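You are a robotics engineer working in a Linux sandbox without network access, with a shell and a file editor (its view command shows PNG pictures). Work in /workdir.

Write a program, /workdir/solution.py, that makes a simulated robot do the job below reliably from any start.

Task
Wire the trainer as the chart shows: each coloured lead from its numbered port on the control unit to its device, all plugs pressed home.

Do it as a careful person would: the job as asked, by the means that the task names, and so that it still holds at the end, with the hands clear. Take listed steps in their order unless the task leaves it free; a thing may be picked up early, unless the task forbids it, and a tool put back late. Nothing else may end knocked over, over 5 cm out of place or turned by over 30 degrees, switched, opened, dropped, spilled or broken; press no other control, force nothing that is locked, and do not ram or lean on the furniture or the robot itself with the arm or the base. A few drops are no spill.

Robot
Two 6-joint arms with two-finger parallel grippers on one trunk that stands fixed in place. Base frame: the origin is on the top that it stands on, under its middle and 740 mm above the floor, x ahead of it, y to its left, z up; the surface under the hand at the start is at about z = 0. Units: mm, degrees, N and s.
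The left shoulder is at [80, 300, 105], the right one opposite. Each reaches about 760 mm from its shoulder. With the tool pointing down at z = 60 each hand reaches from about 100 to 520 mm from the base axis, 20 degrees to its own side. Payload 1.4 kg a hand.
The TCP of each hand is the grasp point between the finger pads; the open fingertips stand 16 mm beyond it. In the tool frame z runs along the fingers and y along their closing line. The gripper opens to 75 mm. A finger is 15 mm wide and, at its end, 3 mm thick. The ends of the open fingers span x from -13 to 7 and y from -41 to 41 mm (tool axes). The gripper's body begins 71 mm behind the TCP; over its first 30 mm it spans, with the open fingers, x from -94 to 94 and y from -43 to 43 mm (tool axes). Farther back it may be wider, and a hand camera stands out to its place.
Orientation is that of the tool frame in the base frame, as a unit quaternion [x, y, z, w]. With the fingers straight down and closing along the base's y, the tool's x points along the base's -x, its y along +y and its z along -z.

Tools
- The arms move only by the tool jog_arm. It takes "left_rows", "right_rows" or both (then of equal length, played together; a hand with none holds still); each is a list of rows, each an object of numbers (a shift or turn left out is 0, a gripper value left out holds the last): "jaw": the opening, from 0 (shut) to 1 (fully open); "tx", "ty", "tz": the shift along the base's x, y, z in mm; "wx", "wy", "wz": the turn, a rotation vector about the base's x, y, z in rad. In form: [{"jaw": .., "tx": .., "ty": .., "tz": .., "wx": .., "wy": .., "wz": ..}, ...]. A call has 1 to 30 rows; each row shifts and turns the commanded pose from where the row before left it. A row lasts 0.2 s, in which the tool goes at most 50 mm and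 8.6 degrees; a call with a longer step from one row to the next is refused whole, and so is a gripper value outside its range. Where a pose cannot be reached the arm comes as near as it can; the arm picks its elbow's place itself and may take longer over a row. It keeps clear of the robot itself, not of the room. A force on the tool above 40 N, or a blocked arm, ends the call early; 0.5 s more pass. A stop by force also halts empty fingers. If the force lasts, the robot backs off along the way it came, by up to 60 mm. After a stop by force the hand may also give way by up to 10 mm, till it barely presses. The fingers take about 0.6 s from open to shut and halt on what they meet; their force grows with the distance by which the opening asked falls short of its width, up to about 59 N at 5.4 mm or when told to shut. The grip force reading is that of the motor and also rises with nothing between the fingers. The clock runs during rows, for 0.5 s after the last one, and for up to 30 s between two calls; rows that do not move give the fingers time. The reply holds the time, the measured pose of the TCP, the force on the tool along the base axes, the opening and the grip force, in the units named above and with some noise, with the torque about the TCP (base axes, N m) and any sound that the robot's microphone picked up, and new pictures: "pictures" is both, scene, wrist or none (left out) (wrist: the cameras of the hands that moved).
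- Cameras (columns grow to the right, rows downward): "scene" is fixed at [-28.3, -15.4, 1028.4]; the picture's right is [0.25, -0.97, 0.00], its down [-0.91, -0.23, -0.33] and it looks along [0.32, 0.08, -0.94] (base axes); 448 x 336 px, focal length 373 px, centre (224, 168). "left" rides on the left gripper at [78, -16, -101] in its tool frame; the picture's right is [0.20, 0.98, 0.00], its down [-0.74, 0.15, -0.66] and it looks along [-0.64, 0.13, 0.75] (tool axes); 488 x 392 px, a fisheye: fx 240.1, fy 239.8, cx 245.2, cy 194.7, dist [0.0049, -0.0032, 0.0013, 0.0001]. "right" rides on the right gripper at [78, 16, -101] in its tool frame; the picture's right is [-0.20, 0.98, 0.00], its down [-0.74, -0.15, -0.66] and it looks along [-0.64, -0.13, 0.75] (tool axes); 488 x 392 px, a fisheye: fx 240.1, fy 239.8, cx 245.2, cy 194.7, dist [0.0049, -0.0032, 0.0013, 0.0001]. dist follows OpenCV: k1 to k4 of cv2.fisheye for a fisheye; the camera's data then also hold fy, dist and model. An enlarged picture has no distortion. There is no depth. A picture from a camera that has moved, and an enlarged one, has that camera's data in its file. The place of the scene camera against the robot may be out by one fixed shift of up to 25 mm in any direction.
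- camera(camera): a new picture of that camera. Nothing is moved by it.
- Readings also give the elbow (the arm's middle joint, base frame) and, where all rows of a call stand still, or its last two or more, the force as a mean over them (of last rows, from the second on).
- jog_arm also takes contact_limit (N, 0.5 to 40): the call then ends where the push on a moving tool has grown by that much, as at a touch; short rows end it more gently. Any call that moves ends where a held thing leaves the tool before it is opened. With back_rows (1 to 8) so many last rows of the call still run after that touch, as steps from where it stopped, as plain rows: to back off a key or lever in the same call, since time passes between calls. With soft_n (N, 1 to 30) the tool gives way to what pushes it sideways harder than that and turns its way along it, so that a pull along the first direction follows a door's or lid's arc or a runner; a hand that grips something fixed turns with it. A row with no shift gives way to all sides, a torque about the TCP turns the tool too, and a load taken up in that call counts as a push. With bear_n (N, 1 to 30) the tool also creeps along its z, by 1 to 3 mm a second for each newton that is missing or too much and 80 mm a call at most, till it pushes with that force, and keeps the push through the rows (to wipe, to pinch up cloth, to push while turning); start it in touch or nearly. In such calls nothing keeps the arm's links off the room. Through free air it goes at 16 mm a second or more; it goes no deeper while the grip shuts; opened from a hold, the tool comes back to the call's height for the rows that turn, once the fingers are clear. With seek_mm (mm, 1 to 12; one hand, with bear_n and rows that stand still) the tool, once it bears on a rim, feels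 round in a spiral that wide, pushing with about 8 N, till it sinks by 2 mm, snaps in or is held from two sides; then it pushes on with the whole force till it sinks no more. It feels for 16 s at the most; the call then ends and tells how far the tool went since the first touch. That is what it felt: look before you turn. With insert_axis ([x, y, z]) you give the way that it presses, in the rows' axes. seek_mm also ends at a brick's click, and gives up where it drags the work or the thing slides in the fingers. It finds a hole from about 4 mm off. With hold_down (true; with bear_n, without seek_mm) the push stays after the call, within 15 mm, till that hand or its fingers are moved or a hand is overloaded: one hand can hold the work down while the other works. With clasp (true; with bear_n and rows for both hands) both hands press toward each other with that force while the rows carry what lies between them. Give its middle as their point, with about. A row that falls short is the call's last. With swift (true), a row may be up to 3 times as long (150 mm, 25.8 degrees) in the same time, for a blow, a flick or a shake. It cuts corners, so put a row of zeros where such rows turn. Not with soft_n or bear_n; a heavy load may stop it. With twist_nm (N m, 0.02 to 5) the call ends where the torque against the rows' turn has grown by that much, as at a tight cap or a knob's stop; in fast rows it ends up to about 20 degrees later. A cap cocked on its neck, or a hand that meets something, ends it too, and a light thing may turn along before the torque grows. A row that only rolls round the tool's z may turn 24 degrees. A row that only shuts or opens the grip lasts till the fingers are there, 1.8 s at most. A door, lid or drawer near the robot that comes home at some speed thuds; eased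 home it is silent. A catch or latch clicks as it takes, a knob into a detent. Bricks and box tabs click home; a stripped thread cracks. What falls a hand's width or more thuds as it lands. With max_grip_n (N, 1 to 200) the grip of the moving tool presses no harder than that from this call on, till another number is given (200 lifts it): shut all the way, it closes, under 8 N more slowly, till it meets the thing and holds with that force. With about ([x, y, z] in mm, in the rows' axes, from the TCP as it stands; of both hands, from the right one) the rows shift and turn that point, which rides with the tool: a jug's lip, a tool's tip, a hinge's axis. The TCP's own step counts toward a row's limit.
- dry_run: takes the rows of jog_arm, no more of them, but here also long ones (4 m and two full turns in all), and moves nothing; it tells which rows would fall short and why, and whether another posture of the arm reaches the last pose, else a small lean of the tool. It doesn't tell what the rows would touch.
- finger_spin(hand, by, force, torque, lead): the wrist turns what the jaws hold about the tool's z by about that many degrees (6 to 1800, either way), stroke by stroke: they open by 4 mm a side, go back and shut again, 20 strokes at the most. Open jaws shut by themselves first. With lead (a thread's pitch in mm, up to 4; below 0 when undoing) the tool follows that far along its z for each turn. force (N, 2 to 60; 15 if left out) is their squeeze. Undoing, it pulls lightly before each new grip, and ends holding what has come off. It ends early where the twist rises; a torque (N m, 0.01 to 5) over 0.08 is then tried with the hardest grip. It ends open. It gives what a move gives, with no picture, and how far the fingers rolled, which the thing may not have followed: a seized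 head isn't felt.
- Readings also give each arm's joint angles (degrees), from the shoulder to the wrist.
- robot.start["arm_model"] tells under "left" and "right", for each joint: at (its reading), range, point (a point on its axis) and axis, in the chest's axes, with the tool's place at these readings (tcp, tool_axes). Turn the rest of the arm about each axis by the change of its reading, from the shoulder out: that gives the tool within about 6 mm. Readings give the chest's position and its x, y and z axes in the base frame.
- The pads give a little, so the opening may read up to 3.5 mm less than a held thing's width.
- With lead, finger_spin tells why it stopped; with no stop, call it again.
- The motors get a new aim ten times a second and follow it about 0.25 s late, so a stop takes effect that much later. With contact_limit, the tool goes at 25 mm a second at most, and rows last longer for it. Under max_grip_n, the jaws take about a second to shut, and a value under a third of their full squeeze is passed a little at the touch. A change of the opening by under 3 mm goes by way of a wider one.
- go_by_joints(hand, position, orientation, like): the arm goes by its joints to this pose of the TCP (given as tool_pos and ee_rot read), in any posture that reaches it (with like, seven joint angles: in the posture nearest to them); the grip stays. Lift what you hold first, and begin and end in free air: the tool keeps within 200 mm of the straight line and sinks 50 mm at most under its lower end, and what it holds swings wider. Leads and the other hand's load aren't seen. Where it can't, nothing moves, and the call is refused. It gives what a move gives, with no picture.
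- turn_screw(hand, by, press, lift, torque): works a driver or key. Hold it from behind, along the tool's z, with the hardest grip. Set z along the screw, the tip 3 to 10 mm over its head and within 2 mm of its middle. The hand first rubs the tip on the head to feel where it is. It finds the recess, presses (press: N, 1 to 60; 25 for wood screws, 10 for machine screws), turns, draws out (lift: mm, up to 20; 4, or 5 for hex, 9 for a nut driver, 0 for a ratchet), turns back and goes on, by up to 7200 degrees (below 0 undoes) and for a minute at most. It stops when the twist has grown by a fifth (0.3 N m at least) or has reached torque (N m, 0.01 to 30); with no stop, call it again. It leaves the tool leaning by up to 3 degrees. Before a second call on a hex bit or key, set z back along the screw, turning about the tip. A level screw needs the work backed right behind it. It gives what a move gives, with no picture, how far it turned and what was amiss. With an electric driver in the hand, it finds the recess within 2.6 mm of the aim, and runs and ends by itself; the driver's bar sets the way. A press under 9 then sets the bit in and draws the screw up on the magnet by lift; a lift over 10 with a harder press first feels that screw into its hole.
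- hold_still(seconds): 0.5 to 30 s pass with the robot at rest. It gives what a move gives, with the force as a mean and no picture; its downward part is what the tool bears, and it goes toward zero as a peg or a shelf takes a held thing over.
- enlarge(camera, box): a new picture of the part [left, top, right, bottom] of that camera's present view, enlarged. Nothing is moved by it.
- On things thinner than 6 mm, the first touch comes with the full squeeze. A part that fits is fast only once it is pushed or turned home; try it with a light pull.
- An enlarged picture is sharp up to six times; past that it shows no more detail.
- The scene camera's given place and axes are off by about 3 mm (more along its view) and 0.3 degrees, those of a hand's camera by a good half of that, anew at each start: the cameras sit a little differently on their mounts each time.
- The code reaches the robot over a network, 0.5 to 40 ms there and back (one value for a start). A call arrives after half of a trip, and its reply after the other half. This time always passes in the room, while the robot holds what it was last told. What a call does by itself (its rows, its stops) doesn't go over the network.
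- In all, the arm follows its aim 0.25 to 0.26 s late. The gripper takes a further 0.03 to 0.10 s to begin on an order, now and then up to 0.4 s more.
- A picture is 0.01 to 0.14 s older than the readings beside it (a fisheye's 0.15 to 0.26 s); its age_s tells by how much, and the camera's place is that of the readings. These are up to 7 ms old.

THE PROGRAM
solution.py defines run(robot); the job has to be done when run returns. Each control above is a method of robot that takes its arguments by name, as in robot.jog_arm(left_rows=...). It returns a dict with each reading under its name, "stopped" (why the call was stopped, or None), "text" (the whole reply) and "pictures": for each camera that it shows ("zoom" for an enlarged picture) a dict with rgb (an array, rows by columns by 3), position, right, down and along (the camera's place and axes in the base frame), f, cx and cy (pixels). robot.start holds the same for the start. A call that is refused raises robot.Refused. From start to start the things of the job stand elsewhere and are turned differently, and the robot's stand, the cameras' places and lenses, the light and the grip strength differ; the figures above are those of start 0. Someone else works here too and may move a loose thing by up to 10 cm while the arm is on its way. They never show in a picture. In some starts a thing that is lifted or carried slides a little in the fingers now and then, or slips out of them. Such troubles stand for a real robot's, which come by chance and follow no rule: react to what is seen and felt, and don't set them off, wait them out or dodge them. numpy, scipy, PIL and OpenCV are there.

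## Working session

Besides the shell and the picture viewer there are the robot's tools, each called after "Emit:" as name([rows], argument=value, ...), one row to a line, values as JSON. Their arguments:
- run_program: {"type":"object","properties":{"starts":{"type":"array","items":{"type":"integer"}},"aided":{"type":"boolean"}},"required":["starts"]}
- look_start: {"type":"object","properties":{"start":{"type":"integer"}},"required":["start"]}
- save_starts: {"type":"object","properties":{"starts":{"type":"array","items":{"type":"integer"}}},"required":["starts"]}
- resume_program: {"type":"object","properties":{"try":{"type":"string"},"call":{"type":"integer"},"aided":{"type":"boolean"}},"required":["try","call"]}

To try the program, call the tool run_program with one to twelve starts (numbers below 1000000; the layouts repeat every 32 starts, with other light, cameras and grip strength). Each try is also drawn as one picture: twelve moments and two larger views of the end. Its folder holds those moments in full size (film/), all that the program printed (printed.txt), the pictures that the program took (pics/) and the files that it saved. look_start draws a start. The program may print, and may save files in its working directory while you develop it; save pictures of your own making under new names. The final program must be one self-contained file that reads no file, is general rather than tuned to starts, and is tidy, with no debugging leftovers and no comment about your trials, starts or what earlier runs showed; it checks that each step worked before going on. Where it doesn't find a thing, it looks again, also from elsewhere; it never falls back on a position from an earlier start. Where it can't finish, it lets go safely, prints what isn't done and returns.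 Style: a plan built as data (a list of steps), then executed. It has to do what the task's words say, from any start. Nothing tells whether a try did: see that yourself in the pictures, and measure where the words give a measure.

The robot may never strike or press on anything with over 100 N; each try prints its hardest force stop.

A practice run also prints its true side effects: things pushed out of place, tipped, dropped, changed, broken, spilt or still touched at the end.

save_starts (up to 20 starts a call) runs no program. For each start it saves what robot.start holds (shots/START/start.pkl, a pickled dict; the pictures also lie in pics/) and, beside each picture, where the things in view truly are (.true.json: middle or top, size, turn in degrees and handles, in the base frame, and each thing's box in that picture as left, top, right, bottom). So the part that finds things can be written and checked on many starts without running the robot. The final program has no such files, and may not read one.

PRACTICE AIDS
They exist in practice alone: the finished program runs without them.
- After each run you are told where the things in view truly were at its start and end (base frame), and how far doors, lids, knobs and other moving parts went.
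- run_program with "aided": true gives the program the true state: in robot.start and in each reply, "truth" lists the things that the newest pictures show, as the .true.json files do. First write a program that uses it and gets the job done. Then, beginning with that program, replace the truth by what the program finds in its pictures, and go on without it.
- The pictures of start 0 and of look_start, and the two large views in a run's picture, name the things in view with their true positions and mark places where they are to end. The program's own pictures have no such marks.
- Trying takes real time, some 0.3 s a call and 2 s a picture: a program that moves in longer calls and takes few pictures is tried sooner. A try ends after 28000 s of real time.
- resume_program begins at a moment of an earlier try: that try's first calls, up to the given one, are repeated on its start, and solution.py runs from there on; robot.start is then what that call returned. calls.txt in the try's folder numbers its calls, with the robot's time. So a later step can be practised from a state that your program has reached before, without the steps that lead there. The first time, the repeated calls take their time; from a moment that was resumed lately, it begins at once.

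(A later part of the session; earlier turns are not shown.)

```bash
cd /workdir; cat src/a_base.py src/b_face.py src/c_arm.py
```

```text
"""Wires the trainer as its chart shows.

The hands' readings are degrees and millimetres off, so each hand measures its true pose with its own
camera against the trainer's front face. Unless said otherwise, poses are 4 x 4 matrices in the trainer
frame: origin on the table under the middle of the four ports, x into the face, y to the left, z up.
"""
import collections
import functools
import itertools

import cv2
import numpy as np
from scipy.spatial.transform import Rotation
from scipy.special import expit

CHART = [("red", "1", "MOTOR"), ("yellow", "2", "BEAM"), ("blue", "3", "VALVE"), ("green", "4", "COLOUR")]
SOCKET_Y = {"BEAM": 280.0, "COLOUR": 175.0, "1": 69.0, "2": 23.0, "3": -23.0, "4": -69.0,
            "MOTOR": -175.0, "VALVE": -280.0}
SOCKET_Z = 34.0
HOLE_R, RING_INNER_R, RING_OUTER_R = 3.25, 5.9, 10.4


# ---------------------------------------------------------------- geometry

def frame(rotation=np.eye(3), origin=(0, 0, 0)):
    result = np.eye(4)
    result[:3, :3], result[:3, 3] = rotation, origin
    return result


def turn(vector):
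    return cv2.Rodrigues(np.asarray(vector, float))[0]


def turn_vector(rotation):
    return Rotation.from_matrix(rotation).as_rotvec()


def placed(x=0.0, y=0.0, z=0.0, yaw=0.0, pitch=0.0, roll=0.0):
    return frame(Rotation.from_euler("ZYX", [yaw, pitch, roll], degrees=True).as_matrix(), (x, y, z))


def inverse(pose):
    return frame(pose[:3, :3].T, -pose[:3, :3].T @ pose[:3, 3])


def carry(pose, points):
    return np.asarray(points, float) @ pose[:3, :3].T + pose[:3, 3]


def shifted(pose, step):
    """The pose moved by step[:3] and turned about its own origin by step[3:]."""
    step = np.r_[step, np.zeros(6 - len(step))]
    return frame(turn(step[3:]) @ pose[:3, :3], pose[:3, 3] + step[:3])


def step_between(a, b):
    return np.r_[b[:3, 3] - a[:3, 3], turn_vector(b[:3, :3] @ a[:3, :3].T)]


def yaw_of(pose):
    return np.degrees(np.arctan2(pose[1, 0], pose[0, 0]))


def wrapped(degrees):
    return (degrees + 180) % 360 - 180


def unit(vectors):
    return vectors / (np.linalg.norm(vectors, axis=-1, keepdims=True) + 1e-12)


# ---------------------------------------------------------------- pictures

class Picture:
    """One picture with its lens. Points are given in the camera's frame."""

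    def __init__(self, data, balance=None):
        rgb = np.asarray(data["rgb"], np.float32)
        if balance is None:
            lit = rgb[(rgb.min(2) > 50) & (rgb.max(2) < 245)]
            balance = 1 / np.median(lit / lit.mean(1, keepdims=True), axis=0) if len(lit) else np.ones(3, np.float32)
        self.balance, self.rgb = balance, rgb * balance
        self.grey = cv2.GaussianBlur(0.7 * self.rgb.mean(2) + 0.3 * self.rgb.min(2), (0, 0), 0.6)
        self.size = np.array(self.rgb.shape[1::-1])
        self.focal = np.array([data["f"], data.get("fy", data["f"])])
        self.centre = np.array([data["cx"], data["cy"]])
        self.dist = data["dist"] if data.get("model") == "fisheye" else None
        axes = Rotation.from_matrix(np.array([data["right"], data["down"], data["along"]]).T)
        self.reading = frame(axes.as_matrix(), data["position"])

    def project(self, points):
        if self.dist is None:
            scale = 1 / np.maximum(points[..., 2], 1.0)
        else:
            radius = np.hypot(points[..., 0], points[..., 1]) + 1e-9
            angle = np.arctan2(radius, points[..., 2])
            scale = angle * np.polyval(np.r_[self.dist[::-1], 1.0], angle ** 2) / radius
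        return points[..., :2] * scale[..., None] * self.focal + self.centre

    def shows(self, pixels, margin=2):
        inside = ((pixels > margin) & (pixels < self.size - margin)).all(-1)
        if self.dist is not None:
            inside &= np.linalg.norm((pixels - self.centre) / self.focal, axis=-1) < 1.03
        return inside

    @staticmethod
    def sample(image, pixels, interpolation=cv2.INTER_LINEAR):
        grid = np.clip(pixels - 0.5, -9, 4000).astype(np.float32)
        return cv2.remap(image, grid[..., 0], grid[..., 1], interpolation, borderMode=cv2.BORDER_REPLICATE)


def find_edges(picture, image, points, normals, tangents, reach, least):
    """Looks up to `reach` mm across model edges for the steepest rise of a grey image along the normals,
    or for the steepest change of a coloured one.

    Returns the pixels found, the edges' normals in the picture, pixels per mm and which were found.
    """
    pixels = picture.project(points)
    along = picture.project(points + 0.05 * tangents) - pixels
    across = unit(np.c_[-along[:, 1], along[:, 0]])
    scale = ((picture.project(points + 0.05 * normals) - pixels) * across).sum(1) / 0.05
    across *= np.sign(scale)[:, None]
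    scale = np.abs(scale) + 1e-6
    spacing = np.maximum(reach * scale, 1.5) / 10
    line = pixels[:, None] + across[:, None] * (spacing[:, None] * np.arange(-12, 13))[..., None]
    profile = picture.sample(image, line, cv2.INTER_CUBIC)
    if profile.ndim == 3:
        profile = (profile * unit(profile[:, -4:].mean(1) - profile[:, :4].mean(1))[:, None]).sum(2)
    rise = (profile[:, 2:] - profile[:, :-2]) / (2 * spacing[:, None])
    rows, peak = np.arange(len(points)), rise[:, 1:-1].argmax(1) + 1
    before, top, after = rise[rows, peak - 1], rise[rows, peak], rise[rows, peak + 1]
    found = (top > least) & (top >= before) & (top >= after) & picture.shows(line).all(1)
    offset = peak - 11 + np.clip((before - after) / (2 * (before - 2 * top + after) - 1e-9), -1, 1)
    return pixels + across * (offset * spacing)[:, None], across, scale, found


def robust_fit(misfit, covariance, start=None, worth=1.0, rounds=4):
    """Gauss-Newton with a prior round zero. Misfits are in units of their noise, and outliers fade.

    Returns the best step, the misfits that are left, and the step's covariance.
    """
    root = np.linalg.cholesky(covariance)
    x = np.zeros(len(root)) if start is None else np.linalg.solve(root, start)
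    for _ in range(rounds):
        now = misfit(root @ x)
        slope = np.stack([(misfit(root @ (x + d)) - now) / 1e-3 for d in np.eye(len(x)) * 1e-3], 1)
        weighted = worth * slope.T / (1 + (now / 2) ** 2) ** 2
        normal = weighted @ slope + np.eye(len(x))
        x = x - np.linalg.solve(normal, weighted @ now + x)
    return root @ x, misfit(root @ x), root @ np.linalg.inv(normal) @ root.T


# ---------------------------------------------------------------- the trainer's face

def face_labels():
    """Each label as middle y, middle z, half width and half height."""
    labels = {"unit": (0.0, SOCKET_Z + 47.9, 45.0, 7.0)}
    for name, y in SOCKET_Y.items():
        labels[name] = (y, SOCKET_Z + 22.9, 8.5, 8.5) if name.isdigit() else (y, SOCKET_Z + 25.9, 36.0, 7.0)
    return labels


def face_edges():
    """Points on the outlines of holes, rings and labels, with normals that point to the brighter side.

    BEAM has only the white COLOUR device beside it, so its ring has more points and its sides count too.
    """
    sides = list(itertools.product((-1, 1), range(13, 62, 3)))
    points = [(2, SOCKET_Y["BEAM"] + 39.55 * side, z) for side, z in sides]
    normals, wide = [(0, side, 0) for side, _ in sides], [True] * len(sides)
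    for name, y in SOCKET_Y.items():
        circles = [(HOLE_R, 1, 12)]
        if name != "COLOUR":
            circles += [(RING_INNER_R, 1, 14), (RING_OUTER_R, -1, 24)]
        for radius, side, count in circles:
            for angle in np.arange(0, count, 0.5 if name == "BEAM" else 1) * 2 * np.pi / count:
                way = np.array([0, np.cos(angle), np.sin(angle)])
                points.append((0, y, SOCKET_Z) + radius * way)
                normals.append(side * way)
                wide.append(radius != RING_INNER_R)
    for name, (y, z, width, height) in face_labels().items():
        if name == "COLOUR":
            continue
        for side in (-1, 1):
            across = np.linspace(-1, 1, 6 if name.isdigit() else 14) * (width - 1.5)
            upward = np.linspace(-1, 1, 6) * (height - 1.5)
            points += [(0, y + d, z + side * height) for d in across] + [(0, y + side * width, z + d) for d in upward]
            normals += [(0, 0, -side)] * len(across) + [(0, -side, 0)] * len(upward)
            wide += [True] * (len(across) + len(upward))
    return np.array(points, float), np.array(normals, float), np.array(wide)


def face_contrast(rgb, valid):
    """Fine brightness contrast and coarse yellow-blue contrast of a flattened picture."""
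    def blurred(image, width):
        return cv2.GaussianBlur(image * valid, (0, 0), width) / (cv2.GaussianBlur(valid, (0, 0), width) + 1e-3)
    level = np.log(rgb + 25)
    fine = blurred(level.mean(2), 0.7) - blurred(level.mean(2), 3)
    fine /= np.sqrt(blurred(fine ** 2, 5)) + 0.06
    tint = level[..., 0] - level[..., 2]
    return np.dstack([fine, np.clip(tint - np.median(tint), -0.8, 0.8) * 0.4]).astype(np.float32) * valid[..., None]


def face_grid(margin_y=0, margin_z=0):
    """Points 2 mm apart on the plane of the face."""
    y, z = np.meshgrid(np.arange(324 + margin_y, -325 - margin_y, -2.0), np.arange(94 + margin_z, 11 - margin_z, -2.0))
    return np.stack([0 * y, y, z], -1)


def face_pattern():
    """How the face looks from the front, and which points of face_grid belong to it."""
    _, y, z = np.moveaxis(face_grid(), -1, 0)
    rgb, solid = np.full(y.shape + (3,), 130, np.float32), np.zeros(y.shape, np.float32)
    paints = {"BEAM": (170, 130, 15), "COLOUR": (165, 165, 165), "MOTOR": (35, 35, 35), "VALVE": (25, 65, 120)}
    for middle, width, top, paint in [(0, 99, 92, (85, 88, 92))] + [(SOCKET_Y[n], 39, 71, p) for n, p in paints.items()]:
        box = (abs(y - middle) < width) & (z < top)
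        rgb[box], solid[box] = paint, 1
    for middle, level, width, height in face_labels().values():
        rgb[(abs(y - middle) < width) & (abs(z - level) < height)] = 170
        rgb[(abs(y - middle) < 0.65 * width - 2) & (abs(z - level) < 0.65 * height)] = 105
    for middle in SOCKET_Y.values():
        radius = np.hypot(y - middle, z - SOCKET_Z)
        rgb[(radius > RING_INNER_R) & (radius < RING_OUTER_R)] = 150
        rgb[radius < HOLE_R] = 40
    return face_contrast(rgb, solid), solid


FACE_POINTS, FACE_NORMALS, FACE_WIDE = face_edges()
FACE_PATTERN, FACE_SOLID = face_pattern()


def match_face(picture, hidden, guesses, margin_y, margin_z):
    """Slides the face's pattern over the picture from each guess; gives the camera poses, best first."""
    grid, rated = face_grid(margin_y, margin_z), []
    smooth = cv2.GaussianBlur(picture.rgb, (0, 0), 0.7)
    for guess in guesses:
        pixels = picture.project(carry(inverse(guess), grid))
        valid = picture.shows(pixels) * (1 - picture.sample(hidden, pixels))
        seen = face_contrast(picture.sample(smooth, pixels), valid.astype(np.float32))
        score = cv2.matchTemplate(seen, FACE_PATTERN, cv2.TM_CCORR)
        energy = cv2.matchTemplate((seen ** 2).sum(2), FACE_SOLID, cv2.TM_CCORR)
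        score /= np.sqrt(np.abs(energy) + 100)
        row, column = np.unravel_index(score.argmax(), score.shape)
        rated.append((score.max(), shifted(guess, [0, 2 * column - margin_y, 2 * row - margin_z])))
    return [camera for _, camera in sorted(rated, key=lambda entry: -entry[0])]


def fit_face(pictures, hidden, expected, covariance, camera, reaches):
    """Fits the camera's pose, from `camera` on, to the face's edges in pictures taken from one place.

    Returns the pose, its covariance, how many edge points agree with it, and their share of those in view.
    """
    for reach in reaches:
        chosen = FACE_WIDE | (reach < 1.6)
        points, normals = FACE_POINTS[chosen], FACE_NORMALS[chosen]
        local = carry(inverse(camera), points)
        ways = normals @ camera[:3, :3], np.cross(normals, [1, 0, 0]) @ camera[:3, :3]
        unseen = pictures[0].sample(hidden, pictures[0].project(local)[None])[0] < 0.01
        matches, in_view = [], 0
        for picture in sorted(pictures, key=lambda p: -p.focal[0]):
            pixels, across, scale, found = find_edges(picture, picture.grey, local, *ways, reach, 1.5)
            shown = unseen & picture.shows(picture.project(local), 6) & (scale > 0.25)
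            unseen, in_view, use = unseen & ~shown, in_view + shown.sum(), shown & found
            noise = np.hypot(0.3, 0.35 * max(reach - 0.6, 0) * scale)
            matches.append((picture, points[use], pixels[use], across[use] / noise[use, None]))

        def misfit(step):
            back = inverse(shifted(expected, step))
            return np.concatenate([((picture.project(carry(back, model)) - pixels) * across).sum(1)
                                   for picture, model, pixels, across in matches])
        step, rest, left = robust_fit(misfit, covariance, step_between(expected, camera), 0.3, 3)
        camera = shifted(expected, step)
    agreeing = int((abs(rest) < 2).sum())
    return camera, left, agreeing, agreeing / max(1, in_view)


# ---------------------------------------------------------------- the arms

JOINTS = [0, 1, 3, 4, 5, 6]
DEAD_BAND = np.radians([0.45, 1.15, 1.0, 0.8, 0.8, 0.7])
PLAY = np.radians([0.18, 0.1, 0.1, 0.09, 0.1, 0.06])
STIFFNESS = 1000 * np.array([80, 80, 80, 10, 10, 10.0])
LIMIT_MARGIN = np.radians(1.5)
FULL_OPENING = 75.0
FOOT_X, FOOT_YS, TRUNK_X, FOOT_TOP, FOOT_RADIUS = 23.0, (275.0, 325.0), -57.0, 63.0, 109.0
ROW_KEYS = ("tx", "ty", "tz", "wx", "wy", "wz")


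def tool_pose(x, y, z, yaw, tilt):
    """Fingers down, closing across the heading `yaw`, and swung ahead by `tilt`."""
    return placed(x, y, z, yaw, 180 - tilt)


class Arm:
    """Kinematics and motion of one arm. Poses are in the base frame, as the motors read them."""

    def __init__(self, robot, side):
        self.robot, self.side, self.sign = robot, side, 1 if side == "left" else -1
        model, chest = robot.start["arm_model"][side], np.array(robot.start["chest position"])
        self.zero = np.radians(model["at"])[JOINTS]
        self.limits = np.radians(model["range"])[JOINTS]
        self.pivots = np.array(model["point"])[JOINTS] + chest
        self.axes = unit(np.array(model["axis"])[JOINTS])
        self.home = frame(Rotation.from_matrix(np.array(model["tool_axes"]).T).as_matrix(), model["tcp"] + chest)
        self.mount = inverse(self.home) @ Picture(robot.start["pictures"][side]).reading
        self.joints, self.sounds, self.astray = self.zero, set(), False
        self.note(robot.start)
        self.aim = self.motors
        self.lead = np.array([-DEAD_BAND, DEAD_BAND])

    def forward(self, joints):
        """The tool's pose and its Jacobian."""
        link, pivots, axes = np.eye(4), [], []
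        for pivot, axis, angle in zip(self.pivots, self.axes, joints - self.zero):
            pivots.append(carry(link, pivot))
            axes.append(link[:3, :3] @ axis)
            rotation = turn(axis * angle)
            link = link @ frame(rotation, pivot - rotation @ pivot)
        pose = link @ self.home
        return pose, np.r_[np.cross(axes, pose[:3, 3] - pivots).T, np.transpose(axes)]

    def solve(self, pose, joints=None, margin=0.0):
        """Joint angles that come as near to a pose as their limits allow, and by how many mm they miss it."""
        low, high = (self.limits + (margin, -margin)).T
        joints = np.clip(self.zero if joints is None else joints, low, high)
        weights = np.array([1, 1, 1, 100, 100, 100.0])
        for _ in range(40):
            reached, slope = self.forward(joints)
            miss, slope = step_between(reached, pose) * weights, slope * weights[:, None]
            slope[:, np.where(slope.T @ miss < 0, joints <= low, joints >= high)] = 0
            change = np.linalg.solve(slope.T @ slope + 20 * np.eye(6), slope.T @ miss)
            if abs(change).max() < 3e-6:
                break
            joints = np.clip(joints + change * min(1, 0.4 / abs(change).max()), low, high)
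        return joints, np.linalg.norm(miss)

    def note(self, reply):
        pose = frame(Rotation.from_quat(reply[self.side + "_ee_rot"]).as_matrix(), reply[self.side + "_tool_pos"])
        self.motors = self.solve(pose, np.radians(reply[self.side + "_joint angles"])[JOINTS])[0]
        self.joints = np.clip(self.joints, self.motors - PLAY, self.motors + PLAY)
        self.opening = reply[self.side + "_grip_width"]
        self.sounds |= {sound for sound in ("snap", "pop") if sound in str(reply.get("heard"))}
        self.reply = reply

    def off_foot(self, pose, margin=0):
        """The shift that keeps the back of the hand's camera off the arms' feet and the trunk."""
        _, y, z = back = carry(pose, (114, -21 * self.sign, -94))
        cores = (FOOT_X, np.sign(y) * np.clip(abs(y), *FOOT_YS)), (TRUNK_X, 0)
        away = min((back - (*core, min(z, FOOT_TOP)) for core in cores), key=np.linalg.norm)
        return unit(away) * max(FOOT_RADIUS + margin - np.linalg.norm(away), 0)

    def play(self, rows):
        """Plays rows. After one that falls short the aim is only roughly known, which `astray` tells."""
        for first in range(0, len(rows), 30):
            self.note(self.robot.jog_arm(**{self.side + "_rows": rows[first:first + 30]}))
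            short = "out of reach" in self.reply["text"]
            if self.reply["stopped"] or short:
                self.aim, self.astray = self.motors, short
                return False
        return True

    def glide(self, aims, stride=25.0, rest=2):
        """Moves the aim through the poses of these joint angles, `stride` mm a row, as straight as the arm can."""
        def divided(poses, length):
            for start, end in itertools.pairwise(poses):
                step = step_between(start, end)
                count = int(max(np.linalg.norm(step[:3]), 240 * np.linalg.norm(step[3:])) / length) + 1
                yield from (shifted(start, step * part / count) for part in range(1, count + 1))
        goals = [self.forward(aim)[0] for aim in [self.aim, *aims]]
        way = goals[:1]
        for pose in divided(goals, stride):
            self.aim = self.solve(shifted(pose, self.off_foot(pose)), self.aim, LIMIT_MARGIN)[0]
            way.append(self.forward(self.aim)[0])
        steps = [step_between(a, b) for a, b in itertools.pairwise([way[0], *divided(way, 35.5)])]
        return self.play([dict(zip(ROW_KEYS, step.tolist())) for step in steps] + [{"tx": 0.0}] * rest)

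    def swing(self, joints):
        """Goes to these joint angles through free air, by the robot's own way where the straight one fails."""
        if not self.glide([joints], 35.0) or self.astray or abs(self.aim - joints).max() > 0.1:
            pose = self.forward(joints)[0]
            self.note(self.robot.go_by_joints(hand=self.side, position=pose[:3, 3].tolist(),
                                              orientation=Rotation.from_matrix(pose[:3, :3]).as_quat().tolist(),
                                              like=np.degrees(np.insert(joints, 2, 0)).tolist()))
            self.aim, self.astray = self.motors if self.reply["stopped"] else joints, False

    def led(self, joints, since):
        """The aim that brings the joints from `since` to these angles against their friction."""
        share = np.clip((joints - since) / np.radians(0.4) + 0.5, 0, 1)
        return joints + self.lead[0] + share * (self.lead[1] - self.lead[0])

    def steer(self, joints, stride=25.0):
        """One move to these joint angles. Learns from it by how much the aim has to lead each joint."""
        before = self.joints
        if not self.glide([self.led(joints, before)], stride):
            return False
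        lag = np.clip(self.aim - self.joints, -2.5 * DEAD_BAND, 2.5 * DEAD_BAND)
        for way, sign in enumerate((-1, 1)):
            self.lead[way] += 0.35 * (lag - self.lead[way]) * (sign * (self.joints - before) > np.radians(0.7))
        return True
```

```bash
cd /workdir; cat src/d_plug.py src/e_hand.py; ls runs/041_start37/pics | grep png | tr '\n' ' '; cat runs/041_start37/calls.txt | sed -n '80,125p' | tr '\n' ';'
```

```text
# ---------------------------------------------------------------- plugs

HUES = {"red": 2.0, "yellow": 47.0, "green": 135.0, "blue": 218.0}
BODY_HALF, BODY_LENGTH, BODY_ROUND = 7.5, 30.0, 3.0
PIN_LENGTH, BOOT_LENGTH = 10.0, 11.0


def body_points():
    """The surface of a plug's body. A plug's frame lies in the body's middle, with x along the pin."""
    ways = np.unique(unit(np.array(list(itertools.product((0, 0.5, 1), repeat=3))[1:])).round(6), axis=0)
    corner = np.array([BODY_LENGTH / 2, BODY_HALF, BODY_HALF]) + BODY_ROUND * (ways - 1)
    return np.vstack([corner * signs for signs in itertools.product((-1, 1), repeat=3)])


def round_points(*rings):
    """The surface of a round part of a plug, from pairs of x and radius."""
    angles = np.arange(24) * np.pi / 12
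    return np.vstack([np.c_[np.full(24, x), radius * np.cos(angles), radius * np.sin(angles)] for x, radius in rings])


BODY = body_points()
BOOT = round_points((-BODY_LENGTH / 2, 4.3), (-BODY_LENGTH / 2 - BOOT_LENGTH, 2.9))


def likeness(picture, colour):
    """How much of a lead's colour each pixel has, whatever its shade: from 0 to 1."""
    hue, _, value = cv2.split(cv2.cvtColor(picture.rgb, cv2.COLOR_RGB2HSV))
    chroma = value - picture.rgb.min(2)
    off = abs(wrapped(hue - HUES[colour]))
    share = np.clip((chroma / (value + 25) - 0.08) / 0.27, 0, 1) * np.clip((30 - off) / 12, 0, 1)
    return cv2.GaussianBlur(share, (0, 0), 0.6)


def cover(shape, points):
    """A mask of the points' convex hull."""
    mask = np.zeros(shape, np.float32)
    cv2.fillConvexPoly(mask, cv2.convexHull(np.clip(16 * points, -2e5, 2e5).astype(np.int32)), 1, shift=4)
    return mask


def outline(pose, surface, spacing=1.0):
    """Points of a convex part's outline as a camera sees it in `pose`, with inward normals and tangents."""
    seen = carry(pose, surface)
    order = cv2.convexHull((1000 * seen[:, :2] / seen[:, 2:]).astype(np.float32), returnPoints=False)[:, 0]
    corners = surface[np.r_[order, order[0]]]
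    sight = unit(corners - inverse(pose)[:3, 3])
    run = np.r_[0, np.cumsum(np.linalg.norm(np.cross(np.diff(corners, axis=0), sight[1:]), axis=1) + 1e-6)]
    stops = np.arange(0, run[-1], spacing)
    side = np.searchsorted(run, stops, "right") - 1
    tangents = np.diff(corners, axis=0)[side]
    points = corners[side] + tangents * ((stops - run[side]) / np.diff(run)[side])[:, None]
    normals = unit(np.cross(tangents, sight[side]))
    normals *= np.sign(((surface.mean(0) - points) * normals).sum(1))[:, None]
    return points, normals, np.cross(sight[side], normals)


def lying_plugs(picture, camera, colour, around=(-200, 0), span=(260, 680)):
    """The plugs of one colour that lie on the table, each as its rating (about 1 if clearly seen) and pose."""
    x, y = np.meshgrid(*[middle + np.arange(-half, half) for middle, half in zip(around, span)])
    pixels = picture.project(carry(inverse(camera), np.stack([x, y, 0 * x + BODY_HALF], -1)))
    valid = (picture.shows(pixels) * (x < 4)).astype(np.float32)
    tint = picture.sample(likeness(picture, colour), pixels) * valid
    value = picture.sample(picture.rgb.max(2), pixels)
    dark = np.clip(2.2 - 3.2 * value / np.median(value[valid > 0]), 0, 1) * valid * (1 - tint)
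    left, found, window = tint.copy(), [], (80, 80)
    for _ in range(5):
        _, thickest, _, (column, row) = cv2.minMaxLoc(cv2.GaussianBlur(left, (0, 0), 5)[50:-50, 50:-50])
        if thickest < 0.5:
            break
        near = np.s_[row:row + 100, column:column + 100]
        middle = np.array([x[0, column + 50], y[row + 50, 0]])

        def shadow(pose, surface):
            rays = carry(pose, surface) - camera[:3, 3]
            return cover(window, camera[:2, 3] + rays[:, :2] * (BODY_HALF - camera[2, 3]) / rays[:, 2:] - middle + 40)
        rated = []
        for yaw in range(-180, 180, 10):
            pose = placed(*middle, BODY_HALF, yaw)
            body, boot = shadow(pose, BODY), shadow(pose, BOOT)
            if (camera[:2, 3] - middle) @ pose[:2, 0] > 0:
                boot *= 1 - body
            body *= 1 - boot
            rim = cv2.dilate(body, np.ones((7, 7))) - body
            score = cv2.matchTemplate(left[near], body / body.sum() - 0.7 * rim / rim.sum(), cv2.TM_CCORR)
            score += 0.3 * cv2.matchTemplate(dark[near], boot / (boot.sum() + 8), cv2.TM_CCORR)
            _, best, _, at = cv2.minMaxLoc(score)
            rated.append((best, at, shifted(pose, np.subtract(at, 10)), body))
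        best, at, pose, body = max(rated, key=lambda entry: entry[0])
        left[near][at[1]:at[1] + 80, at[0]:at[0] + 80] *= 1 - cv2.dilate(body, np.ones((5, 5)))
        left[row + 46:row + 55, column + 46:column + 55] = 0
        found.append((best, pose))
    return found


def tail_shows(picture, colour, pose):
    """How clearly a black boot and then the cable show behind a plug that has this pose before the camera."""
    def pixels(xs, ys, z):
        return picture.project(carry(pose, np.stack(np.meshgrid(xs, ys, [z]), -1)[:, :, 0]))
    value = picture.rgb.max(2)
    boot = picture.sample(value, pixels(np.arange(-24, -18), [-1, 0, 1], 1)) < 0.5 * np.median(value)
    cable = picture.sample(likeness(picture, colour), pixels(np.arange(-36, -28), np.arange(-6, 7), -1))
    return (boot.mean() + cable.max(0).mean()) / 2


def plug_edges(pose, held, roll):
    """The outlines of a plug's body and boot that a camera sees when the plug has this pose before it."""
    body, boot = outline(pose, carry(placed(roll=roll), BODY), 0.7), outline(pose, BOOT, 0.7)
    eye = inverse(pose)[:3, 3]
    rays = body[0][:, None] + unit(eye - body[0])[:, None] * np.arange(1, 40)[:, None]
    behind = (rays[..., 0] < -BODY_LENGTH / 2) & (rays[..., 0] > -45)
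    clear = ~(behind & (np.linalg.norm(rays[..., 1:], axis=2) < 4.6)).any(1)
    if held:
        clear &= (body[0][:, 0] < -11.5) | (abs(body[0][:, 1]) < 4.6)
    rays = boot[0][:, None] + unit(eye - boot[0])[:, None] * np.arange(1, 40)[:, None]
    bare = ~(abs(rays) < (BODY_LENGTH / 2, BODY_HALF, BODY_HALF)).all(2).any(1) & (boot[0][:, 0] > -25)
    return [np.vstack([a[clear], b[bare]]) for a, b in zip(body, boot)]


def fit_outlines(picture, image, edges, expected, spread, reaches, start=None):
    """Fits a thing's pose before the camera to its `edges`. `spread` is the doubt in the thing's own axes.

    Returns the pose and the share of its outlines that agree with it.
    """
    covariance = np.diag(np.r_[spread[:3], np.radians(spread[3:])] ** 2)
    step = np.zeros(6) if start is None else step_between(np.eye(4), inverse(expected) @ start)
    for reach in reaches:
        pose = expected @ shifted(np.eye(4), step)
        points, normals, tangents = edges(pose)
        pixels, across, scale, found = find_edges(picture, image, carry(pose, points), normals @ pose[:3, :3].T,
                                                  tangents @ pose[:3, :3].T, reach, 0.8)
        across = across / np.hypot(0.4, (0.08 + 0.3 * (reach - 0.4)) * scale)[:, None]

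        def misfit(trial):
            model = picture.project(carry(expected @ shifted(np.eye(4), trial), points[found]))
            return ((model - pixels[found]) * across[found]).sum(1)
        step, rest, _ = robust_fit(misfit, covariance, step, 0.3, 3)
    return expected @ shifted(np.eye(4), step), (abs(rest) < 2).sum() / len(points)


def fit_plug(picture, expected, spread, held=False, roll=0, reaches=(2.5, 1.8, 1.2, 0.8, 0.5, 0.4)):
    image = cv2.GaussianBlur(picture.rgb - 0.6 * picture.rgb.mean(2, keepdims=True), (0, 0), 1.0)
    return fit_outlines(picture, image, lambda pose: plug_edges(pose, held, roll), expected, spread, reaches)


# ---------------------------------------------------------------- the hands

FINGER_SECTIONS = [((7, -11), 5, 19), ((10, -28), 9, -14), ((10, -48), 28, -54), ((10, -48), 28, -75)]
FINGER_END = np.array([(5.5, 0.1, 16), (-5.3, 0.1, 16), (5.5, 3, 16), (-5.3, 2.5, 16),
                       (5.5, 0.1, 0), (-19.8, 0.1, 0), (5.5, 5.9, 0), (-19.8, 4.5, 0)])


class Hand(Arm):
    """An arm that keeps track of where its tool truly is in the trainer frame.

    A Kalman filter holds the trainer's pose in the base frame, each joint's offset and its sag under load.
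    """

    def __init__(self, robot, side):
        super().__init__(robot, side)
        self.lens = Picture(robot.start["pictures"][side])
        self.trainer = self.errors = self.doubt = None
        self.seen_at, self.pictures = self.joints, []

    def offsets(self, joints, errors):
        pose, slope = self.forward(joints)
        weight = carry(pose, [-40, 0, -130]) - pose[:3, 3]
        load = (slope[2] + np.cross(slope[3:].T, weight)[:, 2]) / [400, 400, 300, 100, 100, 100]
        return errors[6:12] + errors[12:] * load

    def tool(self, joints=None, errors=None):
        joints, errors = self.joints if joints is None else joints, self.errors if errors is None else errors
        return inverse(shifted(self.trainer, errors[:6])) @ self.forward(joints + self.offsets(joints, errors))[0]

    def joints_for(self, tool):
        """The joint readings at which the tool truly has this pose, and by how many mm they miss it."""
        joints, miss = self.solve(shifted(self.trainer, self.errors[:6]) @ tool, self.joints)
        return joints - self.offsets(joints - self.offsets(joints, self.errors), self.errors), miss

    def obstacles(self):
        """The corners of convex things that stand before the camera, in the tool's frame."""
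        fingers = [[(x, side * (self.opening / 2 + y), z) for xs, thick, z in FINGER_SECTIONS[k:k + 2]
                    for x in xs for y in (-1.2, thick)] for side in (-1, 1) for k in range(3)]
        return fingers + [list(itertools.product((8, -90), (-48, 48), (-60, -130)))]

    def hidden(self):
        """A mask of what these obstacles hide."""
        mask = np.zeros(self.lens.grey.shape, np.float32)
        for corners in map(np.array, self.obstacles()):
            pixels = self.lens.project(carry(inverse(self.mount), (corners[:, None] + corners).reshape(-1, 3) / 2))
            cv2.fillConvexPoly(mask, cv2.convexHull(pixels.astype(np.int32)), 1)
        return mask

    def enlarge(self, middle, half, balance):
        left, top = np.clip(np.round(middle - half), 0, self.lens.size - 2 * half).astype(int).tolist()
        reply = self.robot.enlarge(camera=self.side, box=[left, top, left + 2 * half, top + 2 * half])
        return Picture(reply["pictures"]["zoom"], balance)

    def shoot(self):
        self.note(self.robot.jog_arm(**{self.side + "_rows": [{"tx": 0.0}]}, pictures="wrist"))
        return Picture(self.reply["pictures"][self.side])

    def centre_camera(self):
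        """Corrects the camera's place on the gripper by where it sees the fingertips against the table."""
        def edges(pose):
            fingers = [outline(pose, (FINGER_END + (0, self.opening / 2, 0)) * (1, side, 1), 0.5) for side in (-1, 1)]
            points, normals, tangents = map(np.vstack, zip(*fingers))
            return [part[points[:, 2] > 5] for part in (points, normals, tangents)]
        whole = self.shoot()
        picture = self.enlarge(whole.project(carry(inverse(self.mount), (0, 0, 12))), 42, whole.balance)
        dark = -cv2.GaussianBlur(np.minimum(picture.rgb.max(2), 120), (0, 0), 1.0)
        fits = [fit_outlines(picture, dark, edges, inverse(self.mount), [2, 2, 2, 0.3, 0.3, 0.3],
                             (5, 4, 2.5, 1.5, 1, 0.7), inverse(self.mount) @ placed(y=y)) for y in (-3, 0, 3)]
        seen, share = max(fits, key=lambda fit: fit[1])
        if share > 0.7:
            self.mount = inverse(seen)
        return share > 0.7

    def find_trainer(self):
        """Searches the whole view for the trainer, and starts the filter anew if it is there."""
        whole = self.shoot()
        hidden = self.hidden()
        guesses = [placed(0, 0, SOCKET_Z, roll=roll) @ inverse(placed(x, 0, SOCKET_Z, yaw)) @ whole.reading
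                   for x in range(380, 580, 20) for yaw in range(-12, 13, 4) for roll in (-4.5, -1.5, 1.5, 4.5)]
        loose = np.diag(np.r_[[20.0] * 3, np.radians([4] * 3)] ** 2)
        fits = [fit_face([whole], hidden, camera, loose, camera, (5, 4, 3, 2, 1.2, 0.7))
                for camera in match_face(whole, hidden, guesses, 200, 50)[:5]]
        camera, _, agreeing, share = max(fits, key=lambda fit: fit[2])
        if agreeing < 120 or share < 0.5:
            return False
        trainer = whole.reading @ inverse(camera)
        self.trainer, self.errors = placed(trainer[0, 3], trainer[1, 3], 0, yaw_of(trainer)), np.zeros(18)
        self.doubt = np.diag(np.r_[[20.0] * 3, np.radians([0.7, 0.7, 3] + [2] * 6 + [1.5] * 6)] ** 2)
        return self.look(start=camera)

    def look(self, start=None, focus=None):
        """Takes pictures and corrects the filter by them.

        They are enlarged round `focus`, a point of the tool's frame, and where most of the trainer's face shows.
        """
        whole = self.shoot()
        hidden, expected = self.hidden(), self.tool() @ self.mount
        back = inverse(expected if start is None else start)
        pixels = whole.project(carry(back, FACE_POINTS))
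        pixels = pixels[whole.shows(pixels) & (whole.sample(hidden, pixels[None])[0] == 0)]
        pixels = pixels[abs(pixels[:, 0] - whole.centre[0]) < 200]
        self.pictures = [whole]
        if focus is not None:
            self.pictures.append(self.enlarge(whole.project(carry(inverse(self.mount), focus)), 42, whole.balance))
        while len(self.pictures) < 3 and len(pixels) > 8:
            near = abs(pixels[:, None] - pixels).max(2) < 66
            group = near[near.sum(1).argmax()]
            self.pictures.append(self.enlarge((pixels[group].min(0) + pixels[group].max(0)) / 2, 70, whole.balance))
            pixels = pixels[~group]

        moved = np.minimum(abs(self.joints - self.seen_at), 0.3)
        self.doubt[6:12, 6:12] += np.diag(np.radians(0.08) ** 2 + np.radians(0.4) ** 2 * moved / 0.3)
        self.seen_at = self.joints
        slope = np.stack([step_between(expected, self.tool(errors=self.errors + d) @ self.mount) / 1e-4
                          for d in np.eye(len(self.errors)) * 1e-4], 1)
        covariance = slope @ self.doubt @ slope.T
        fit = fit_face(self.pictures, hidden, expected, covariance, expected if start is None else start,
                       (4, 3, 2, 1.2, 0.7, 0.6))
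        if fit[3] < 0.55:
            guesses = [shifted(expected, [x, 0, 0, roll, 0, yaw]) for x in (-10, 0, 10)
                       for roll in (-0.03, 0, 0.03) for yaw in (-0.03, 0, 0.03)]
            fit = max([fit] + [fit_face(self.pictures, hidden, expected, covariance, camera, (4, 3, 2, 1.2, 0.7, 0.6))
                               for camera in match_face(whole, hidden, guesses, 30, 24)[:2]], key=lambda f: f[2])
        camera, left, agreeing, share = fit
        if agreeing < 16 or share < 0.5:
            return False
        gain = self.doubt @ slope.T @ np.linalg.inv(covariance)
        for _ in range(2):
            self.errors = self.errors + gain @ step_between(self.tool() @ self.mount, camera)
        self.doubt -= gain @ (covariance - left) @ gain.T
        return True

    def go(self, *tools, stride=25.0):
        """Moves through these poses of the tool, ending within a few mm of the last."""
        aims = [self.joints_for(tool)[0] for tool in tools]
        if len(aims) > 1 and not self.glide(aims[:-1], stride, 0):
            return False
        return self.steer(aims[-1], stride)

    def settle(self, tool, tolerance):
        """Adds to the aim what the joints still lack for this pose of the tool."""
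        for _ in range(2):
            if np.linalg.norm(self.tool()[:3, 3] - tool[:3, 3]) > tolerance:
                self.glide([self.aim + self.joints_for(tool)[0] - self.joints], 6.0)
000_left.png 000_right.png 000_scene.png 003_left.png 004_zoom.png 007_left.png 008_left.png 010_zoom.png 011_zoom.png 016_right.png 017_zoom.png 019_right.png 020_right.png 022_zoom.png 023_zoom.png 025_left.png 026_zoom.png 027_zoom.png 028_right.png 029_zoom.png 030_zoom.png 031_zoom.png 032_zoom.png 033_zoom.png 035_zoom.png 036_zoom.png 037_zoom.png 038_zoom.png 039_zoom.png 043_scene.png 044_zoom.png 045_zoom.png 046_zoom.png 047_zoom.png 048_zoom.png 052_right.png 053_zoom.png 054_zoom.png 055_zoom.png 065_right.png 066_zoom.png 067_zoom.png 075_right.png 076_zoom.png 086_left.png 087_zoom.png 088_zoom.png 089_right.png 090_zoom.png 091_zoom.png 092_zoom.png 093_zoom.png 094_zoom.png 095_zoom.png 099_zoom.png 100_zoom.png 101_zoom.png 102_zoom.png 103_zoom.png 107_right.png 108_zoom.png 109_zoom.png 110_zoom.png 117_right.png 118_zoom.png 119_zoom.png 126_right.png 127_zoom.png 128_zoom.png 137_left.png 138_zoom.png 139_zoom.png 140_right.png 141_zoom.png 142_zoom.png 80 86.6 s enlarge;81 88.0 s enlarge;82 88.2 s enlarge;83 91.0 s jog_arm;84 93.2 s jog_arm;85 93.2 s enlarge;86 93.4 s enlarge;87 93.5 s enlarge;88 94.5 s enlarge;89 94.6 s enlarge;90 102.4 s jog_arm;91 105.0 s jog_arm;92 105.7 s jog_arm;93 105.8 s enlarge;94 105.8 s enlarge;95 106.0 s enlarge;96 107.0 s jog_arm;97 108.6 s jog_arm;98 109.7 s jog_arm;99 110.5 s jog_arm;100 112.2 s jog_arm;101 113.0 s jog_arm;102 113.0 s enlarge;103 113.1 s enlarge;104 115.9 s jog_arm;105 119.5 s jog_arm;106 121.8 s jog_arm;107 123.9 s jog_arm;108 124.7 s jog_arm;109 124.7 s enlarge;110 124.8 s enlarge;111 126.6 s jog_arm;112 127.3 s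 jog_arm;113 128.9 s jog_arm;114 129.9 s jog_arm;115 131.6 s jog_arm;116 133.7 s jog_arm;117 135.9 s jog_arm;118 136.6 s jog_arm;119 136.7 s enlarge;120 136.7 s enlarge;121 137.5 s jog_arm;122 137.6 s enlarge;123 137.7 s enlarge;
```

```bash
cd /workdir; cat src/f_work.py
```

```text
# ---------------------------------------------------------------- handling plugs

TIP = np.array([BODY_LENGTH / 2 + PIN_LENGTH, 0, 0])
HOME_DEPTH, SEATED_DEPTH, SNAP_DEPTH, HOLDING_DEPTH = 9.6, 8.8, 7.0, 4.0
WORK_OPENING, HOVER = 28.0, 36.0
FLAT_WIDTH, DIAGONAL_WIDTH = 15.5, 20.6
CARRY_Z, CARRY_STRIDE, LOWEST_RELEASE, REACH_ACROSS = 150.0, 13.0, 20.0, 150.0
PLUG_BOX = list(itertools.product((-26, 15.5), (-8.5, 8.5), (-8.5, 8.5)))
JOINT_MARGINS = np.radians([(5, 5), (5, 5), (30, 5), (5, 5), (5, 5), (5, 5)])
TRAINER_BOXES = [(-8, 335, 10), (0, 100, 92), (0, 322, 71), (10, 322, 118), (100, 335, 400)]
GRIPPER_EDGES = np.array([(x, side * (WORK_OPENING / 2 + 3 + 0.3 * (16 - z)), z) for z in range(16, -72, -3)
                          for x in (0.98 * z - 21, 6) for side in (-1, 0, 1)]
                         + list(itertools.product((-94, 100), (-43, 43), (-71, -101))))

# Zones round the place of a pinch as x, y and z, each with the share of it that other leads may cover.
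OVER_BODY = [((-17, 6), (-6, 6), (9.5,), 0.04)]
BESIDE_BODY = [((-17, 6), (8, 18), (-5.5,), 0.1), ((-17, 6), (-18, -8), (-5.5,), 0.1)]
ROUND_CABLE = [((-12, 3), (-13, 13), (-5.5,), 0.04)]

Hold = collections.namedtuple("Hold", "along tilt yaw")
HOLDS = [Hold(along, tilt, yaw) for along in (0, -42) for tilt, yaw in ((35, 0), (0, 0), (35, 180), (0, 180))]
WORK_HOLD = HOLDS[0]


class Trouble(Exception):
    """A step has not worked. The message tells what was seen or felt."""


def grip(hold):
    """The tool's pose in the frame of the plug whose body or cable it holds."""
    ahead, height = (6, 9) if hold.along else (13, 13.5)
    return placed(hold.along, yaw=hold.yaw) @ tool_pose(-ahead * hold.tilt / WORK_HOLD.tilt, 0, height, 0, hold.tilt)


def in_socket(socket, depth=HOME_DEPTH):
    """The pose of a plug whose pin is this deep in a socket."""
    return placed(depth - TIP[0], SOCKET_Y[socket], SOCKET_Z)


def raised(pose, height):
    return shifted(pose, [0, 0, height])


def upright(plug):
    """A lying plug's pose as the fingers take it: square to the table, and following its slope as far as they can."""
    pitch = np.clip(-np.degrees(np.arcsin(plug[2, 0])), -6, 30)
    return placed(*plug[:2, 3], max(plug[2, 3], BODY_HALF), yaw_of(plug), pitch)


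def on_edge(plug):
    """Whether a plug is rolled so far that it does not lie on one of its flats."""
    return abs(plug[2, 1:3]).min() > np.sin(np.radians(12))


def behind(x, by=55):
    """Where a plug that lies at x, or is to end there, is raised or lowered."""
    return np.clip(x - by, -265, -130)


def apart(a, b):
    return np.linalg.norm(a[:2, 3] - b[:2, 3])


def room_for(tool):
    """How far the gripper stays from the trainer in this pose."""
    x, y, z = carry(tool, GRIPPER_EDGES).T
    return min(np.max([front - x, abs(y) - half, z - top], 0).min() for front, half, top in TRAINER_BOXES)


class Worker(Hand):
    """A hand that finds, takes, lays down and plugs in plugs. `held` is a held plug's pose in the tool's frame."""

    def __init__(self, robot, side, depths):
        self.held = self.hold = None
        self.depths = depths
        super().__init__(robot, side)

    def obstacles(self):
        plugs = [inverse(self.tool()) @ in_socket(socket) for socket in self.depths]
        plugs += [] if self.held is None else [self.held]
        return super().obstacles() + [carry(plug, PLUG_BOX) for plug in plugs if (inverse(self.mount) @ plug)[2, 3] > 30]

    def can_reach(self, tool):
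        joints, miss = self.joints_for(tool)
        pose = self.forward(joints)[0]
        return (miss < 1 and (np.c_[joints - self.limits[:, 0], self.limits[:, 1] - joints] > JOINT_MARGINS).all()
                and (self.sign * carry(pose, [(0, 0, 0), (0, 0, -186)])[:, 1] > -REACH_ACROSS).all()
                and not self.off_foot(pose, 4).any())

    @functools.lru_cache(maxsize=None)
    def can_take(self, x, y, yaw, hold=WORK_HOLD):
        tool = placed(x, y, BODY_HALF, yaw) @ grip(hold)
        return room_for(tool) > 2 and self.can_reach(tool)

    @functools.lru_cache(maxsize=None)
    def can_plug_in(self, socket):
        return self.can_reach(in_socket(socket, HOME_DEPTH + 10) @ grip(WORK_HOLD))

    def view_from(self, viewpoint):
        """Goes to a pose of the base frame that is given for the left hand and mirrored for the right."""
        x, y, z, yaw, tilt = viewpoint
        joints = self.solve(tool_pose(x, self.sign * y, z, self.sign * yaw, tilt))[0]
        if abs(self.opening - WORK_OPENING) > 4:
            self.set_jaws(WORK_OPENING)
        if abs(joints - self.aim).max() > 1e-3:
            self.swing(joints)

    def move(self, *tools, **options):
        if not self.go(*tools, **options):
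            raise Trouble(f"the {self.side} arm was stopped: {self.reply['stopped'] or 'out of reach'}")

    def bring(self, *plugs, **options):
        """Moves the held plug through these poses."""
        self.move(*[plug @ inverse(self.held) for plug in plugs], **options)

    def set_jaws(self, opening):
        self.play([{"jaw": opening / FULL_OPENING}, {"tx": 0.0}])

    def camera(self):
        return self.tool() @ self.mount

    def close_up(self, pose, along=0):
        """An enlarged picture of the place of a plug, and of its cable as far as `along`."""
        point = carry(inverse(self.camera()) @ pose, (along / 2, 0, 0))
        half = int(np.clip((35 - along / 2) * self.lens.focal[0] / np.linalg.norm(point), 42, 100))
        return self.enlarge(self.lens.project(point), half, self.pictures[0].balance)

    def make_out(self, picture, colour, guess):
        """The plug that lies near `guess` in an enlarged picture: its pose, and how well it is seen."""
        camera = self.camera()
        found = [pose for rating, pose in lying_plugs(picture, camera, colour, guess[:2, 3], (80, 80)) if rating > 0.55]
        if not found:
            return guess, 0
        lying = min(found, key=lambda pose: apart(pose, guess))
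        seen, share = fit_plug(picture, inverse(camera) @ lying, [3, 3, 1, 1, 1, 6])
        if share < 0.85 or tail_shows(picture, colour, seen) < 0.7:
            sight = lying[:3, 3] - camera[:3, 3]
            starts = [shifted(lying, sight * height / sight[2]) @ placed(0, 0, 0, yaw, pitch, roll)
                      for height, pitch, roll in ((0, 0, 0), (2, 0, 45), (5, 0, 0), (9, 30, 0)) for yaw in (0, 180)]
            fits = [fit_plug(picture, inverse(camera) @ start, [4, 4, 3, 12, 10, 8]) for start in starts + [guess]]
            seen, share = max([(seen, share + 0.06)] + fits,
                              key=lambda fit: fit[1] + 0.25 * tail_shows(picture, colour, fit[0]))
        return camera @ seen, share

    def depth_in(self, socket, colour):
        """How deep a plug of this colour is seen to sit in a socket: minus infinity if it is not there."""
        picture, back = self.close_up(in_socket(socket)), inverse(self.camera())
        fits = [fit_plug(picture, back @ in_socket(socket, depth) @ placed(roll=roll), [2, 0.7, 0.7, 8, 3, 3])
                for depth in (HOME_DEPTH, 6, 2) for roll in (0, -22, 22, 45)]
        seen, share = max(fits, key=lambda fit: fit[1])
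        body = cover(picture.grey.shape, picture.project(carry(seen, BODY))) > 0
        if share > 0.45 and likeness(picture, colour)[body].mean() > 0.4:
            return carry(self.camera() @ seen, TIP)[0]
        return -np.inf

    def others_in(self, zones, picture, colour, plug, hold):
        """Whether another lead shows in one of these zones."""
        foreign = np.max([likeness(picture, other) for other in HUES if other != colour], 0) > 0.5
        back = inverse(self.camera()) @ plug @ placed(hold.along, yaw=hold.yaw)
        for *box, most in zones:
            zone = cover(foreign.shape, picture.project(carry(back, list(itertools.product(*box))))) > 0
            if zone.any() and foreign[zone].mean() > most:
                return True
        return False

    def squared(self, held):
        """The pose nearest to `held` that the flat fingers allow: midway between them, and only pitched."""
        nominal = inverse(grip(self.hold))
        return shifted(nominal, step_between(nominal, held) * (1, 0, 1, 0, 1, 0))

    def see_held(self):
        """Measures how the plug sits in the fingers, and gives its pose."""
        if self.opening < 10:
            self.held = None
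            raise Trouble("the plug is no longer in the fingers")
        self.look(focus=self.held[:3, 3])
        picture, expected = self.pictures[1], inverse(self.mount) @ self.squared(self.held)
        roll = 45 if self.opening > FLAT_WIDTH else 0
        seen, share = fit_plug(picture, expected, [1.5, 0.4, 1.5, 1, 3, 1], True, roll, (0.9, 0.7, 0.5, 0.4))
        if share < 0.75:
            fits = [fit_plug(picture, expected @ placed(x, 0, z), [2, 0.5, 3, 1, 6, 1], True, roll)
                    for x in (-6, 0, 6) for z in (-4, 0, 4)]
            seen, share = max([(seen, share + 0.1)] + fits, key=lambda fit: fit[1])
        if share < 0.55:
            raise Trouble("the plug cannot be made out in the fingers")
        self.held = self.mount @ seen
        return self.tool() @ self.held

    def get_over(self, colour, plug, hold):
        """Hovers over a lying plug.

        Gives its pose as seen from there, whether another lead is in the fingers' way, and whether one lies beside it.
        """
        for _ in range(3):
            self.move(raised(upright(plug) @ grip(hold), HOVER), stride=35.0)
            self.look()
            picture = self.close_up(plug, hold.along)
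            plug, share = self.make_out(picture, colour, plug)
            if share < 0.4:
                raise Trouble(f"the {colour} plug is not where it was seen")
            tool = upright(plug) @ grip(hold)
            if room_for(tool) < 0 or self.joints_for(tool)[1] > 1:
                break
            miss = step_between(self.tool(), tool)
            if np.linalg.norm(miss[:2]) < 11 and abs(miss[5]) < np.radians(10):
                return plug, *[self.others_in(zones, picture, colour, upright(plug), hold)
                               for zones in ((ROUND_CABLE, []) if hold.along else (OVER_BODY, BESIDE_BODY))]
        raise Trouble(f"the hand does not get over the {colour} plug")

    def grasp(self, plug, hold, rolled, higher=0.0):
        """Closes the fingers on a plug or its cable. A plug that is `rolled` may be taken across its edges."""
        tool = raised(plug @ grip(hold), higher)
        self.move(raised(tool, 20), tool, stride=10.0)
        self.settle(tool, 2.5)
        self.set_jaws(0)
        self.hold = hold
        self.held = self.squared(inverse(self.tool()) @ plug)
        least, most = (1, 7) if hold.along else (12.5, DIAGONAL_WIDTH if rolled else FLAT_WIDTH)
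        if not least < self.opening < most:
            width = self.opening
            self.let_go()
            raise Trouble(f"the fingers shut on {width:.1f} mm, which is not the lead alone")

    def lift(self):
        """Draws the held plug backward, out from under whatever lies on its front."""
        plug = self.tool() @ self.held
        away = shifted(plug, [min(0, -25 * plug[0, 0]), -25 * plug[1, 0], 30])
        self.bring(raised(plug, 6), away, stride=CARRY_STRIDE)
        if not self.hold.along:
            self.see_held()

    def carry_to(self, target, covered):
        """Lifts the lead over the others and lowers it behind the target, so that it is drawn and not swept.

        A lead that another covers goes low and straight, so that it does not lift that one.
        """
        start = self.tool() @ self.held
        top = min(CARRY_Z, 35 + apart(start, target) / 4 if covered else 50 + apart(start, target))
        tops = [placed(behind(pose[0, 3], by), pose[1, 3], top, yaw_of(pose))
                for pose, by in ((start, 10), (target, 5 if covered else 55))]
        for a, b in itertools.pairwise([start, *tops, raised(tops[1], min(0, 70 - top)), target]):
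            step = step_between(a, b)
            count = int(np.linalg.norm(step[:3]) / 110) + 1
            for part in range(1, count + 1):
                self.bring(shifted(a, step * part / count), stride=CARRY_STRIDE)
                if np.linalg.norm(step_between(self.tool(), self.tool(self.aim))[:3]) > 28:
                    raise Trouble("the lead is caught and holds the hand back")
                if self.opening < (0.7 if self.hold.along else 10):
                    self.held = None
                    raise Trouble("the lead has slipped out of the fingers")

    def let_go(self):
        self.glide([self.joints], 12.0, 0)
        self.set_jaws(WORK_OPENING)
        self.held = None
        self.go(raised(self.tool() @ placed(z=-12), 8), raised(self.tool() @ placed(z=-30), 25), stride=14.0)

    def lay(self, spot, covered):
        self.carry_to(raised(spot @ placed(-15), 22), covered)
        self.look()
        tool = spot @ inverse(self.held)
        self.move(raised(tool, max(LOWEST_RELEASE - tool[2, 3], 0)), stride=10.0)
        self.let_go()

    def put_back(self, plug):
        """Lays the held plug where it was taken from, or else straight below, and lets go whatever happens."""
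        now = self.tool() @ self.held
        clear = shifted(now, [min(0, -60 - now[0, 3]), 0, 0])
        height = max(now[2, 3], min(CARRY_Z, apart(now, plug)))
        way = [clear, raised(clear, height - now[2, 3]), raised(plug @ placed(-25), height - plug[2, 3]), raised(plug, 20)]
        self.go(*[pose @ inverse(self.held) for pose in way], stride=CARRY_STRIDE)
        tool = self.tool()
        self.go(raised(tool, min(LOWEST_RELEASE + 4 - tool[2, 3], 0)), stride=12.0)
        self.let_go()

    def leaning(self, joints, force):
        """The aim at which the arm, held at these joint angles, pushes the plug ahead with this force."""
        pose, slope = self.forward(joints)
        plug = pose @ self.held
        push = force * plug[:3, 0]
        return joints + slope.T @ np.r_[push, np.cross(carry(plug, TIP) - pose[:3, 3], push)] / STIFFNESS

    def tip_at(self, socket):
        """Where the held plug's tip is from a socket's mouth, and how far it is off the socket's axis."""
        tip = carry(self.see_held(), TIP) - (0, SOCKET_Y[socket], SOCKET_Z)
        return tip, np.linalg.norm(tip[1:])

    def start_pin(self, socket, covered):
        """Carries the held plug to a socket and sets its pin into the mouth."""
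        self.carry_to(in_socket(socket, -28), covered)
        self.see_held()
        allowance = np.zeros(3)
        for attempt in range(10):
            if room_for(in_socket(socket) @ inverse(self.held)) < 0.5:
                raise Trouble("the plug sits too far back in the fingers")
            self.bring(shifted(in_socket(socket, -14), allowance), stride=10.0)
            self.bring(shifted(in_socket(socket, -2), allowance), stride=6.0)
            tip, off = self.tip_at(socket)
            if off > 1.9:
                allowance = np.clip(allowance + (0.5 if attempt else 0.25) * ((-2, 0, 0) - tip), -6, 6)
                continue
            joints = self.joints_for(shifted(in_socket(socket, 3), allowance) @ inverse(self.held))[0]
            self.glide([self.led(joints, self.joints)], 3.0, 1)
            self.glide([self.leaning(self.aim, 4)], 6.0, 2)
            tip, off = self.tip_at(socket)
            if tip[0] > 1.0 and off < 1.3:
                return
        raise Trouble(f"the pin does not find socket {socket}")

    def press_home(self, socket):
        """Presses the held plug in, harder each time, and lets it go. Gives how deep it then sits."""
        self.sounds.discard("snap")
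        for force in (22, 27, 32):
            plug = self.tool() @ self.held
            joints = self.joints_for(plug @ placed(HOME_DEPTH - carry(plug, TIP)[0]) @ inverse(self.held))[0]
            self.glide([self.leaning(joints, force)] * 4 + [joints], 35.0, 1)
            (depth, _, _), off = self.tip_at(socket)
            if depth < 1 or off > 2.5:
                break
            if depth > (SNAP_DEPTH if "snap" in self.sounds else SEATED_DEPTH):
                self.let_go()
                return HOME_DEPTH
        if depth < HOLDING_DEPTH:
            raise Trouble(f"the plug does not go home in socket {socket}")
        self.let_go()
        return min(depth, SNAP_DEPTH)
```

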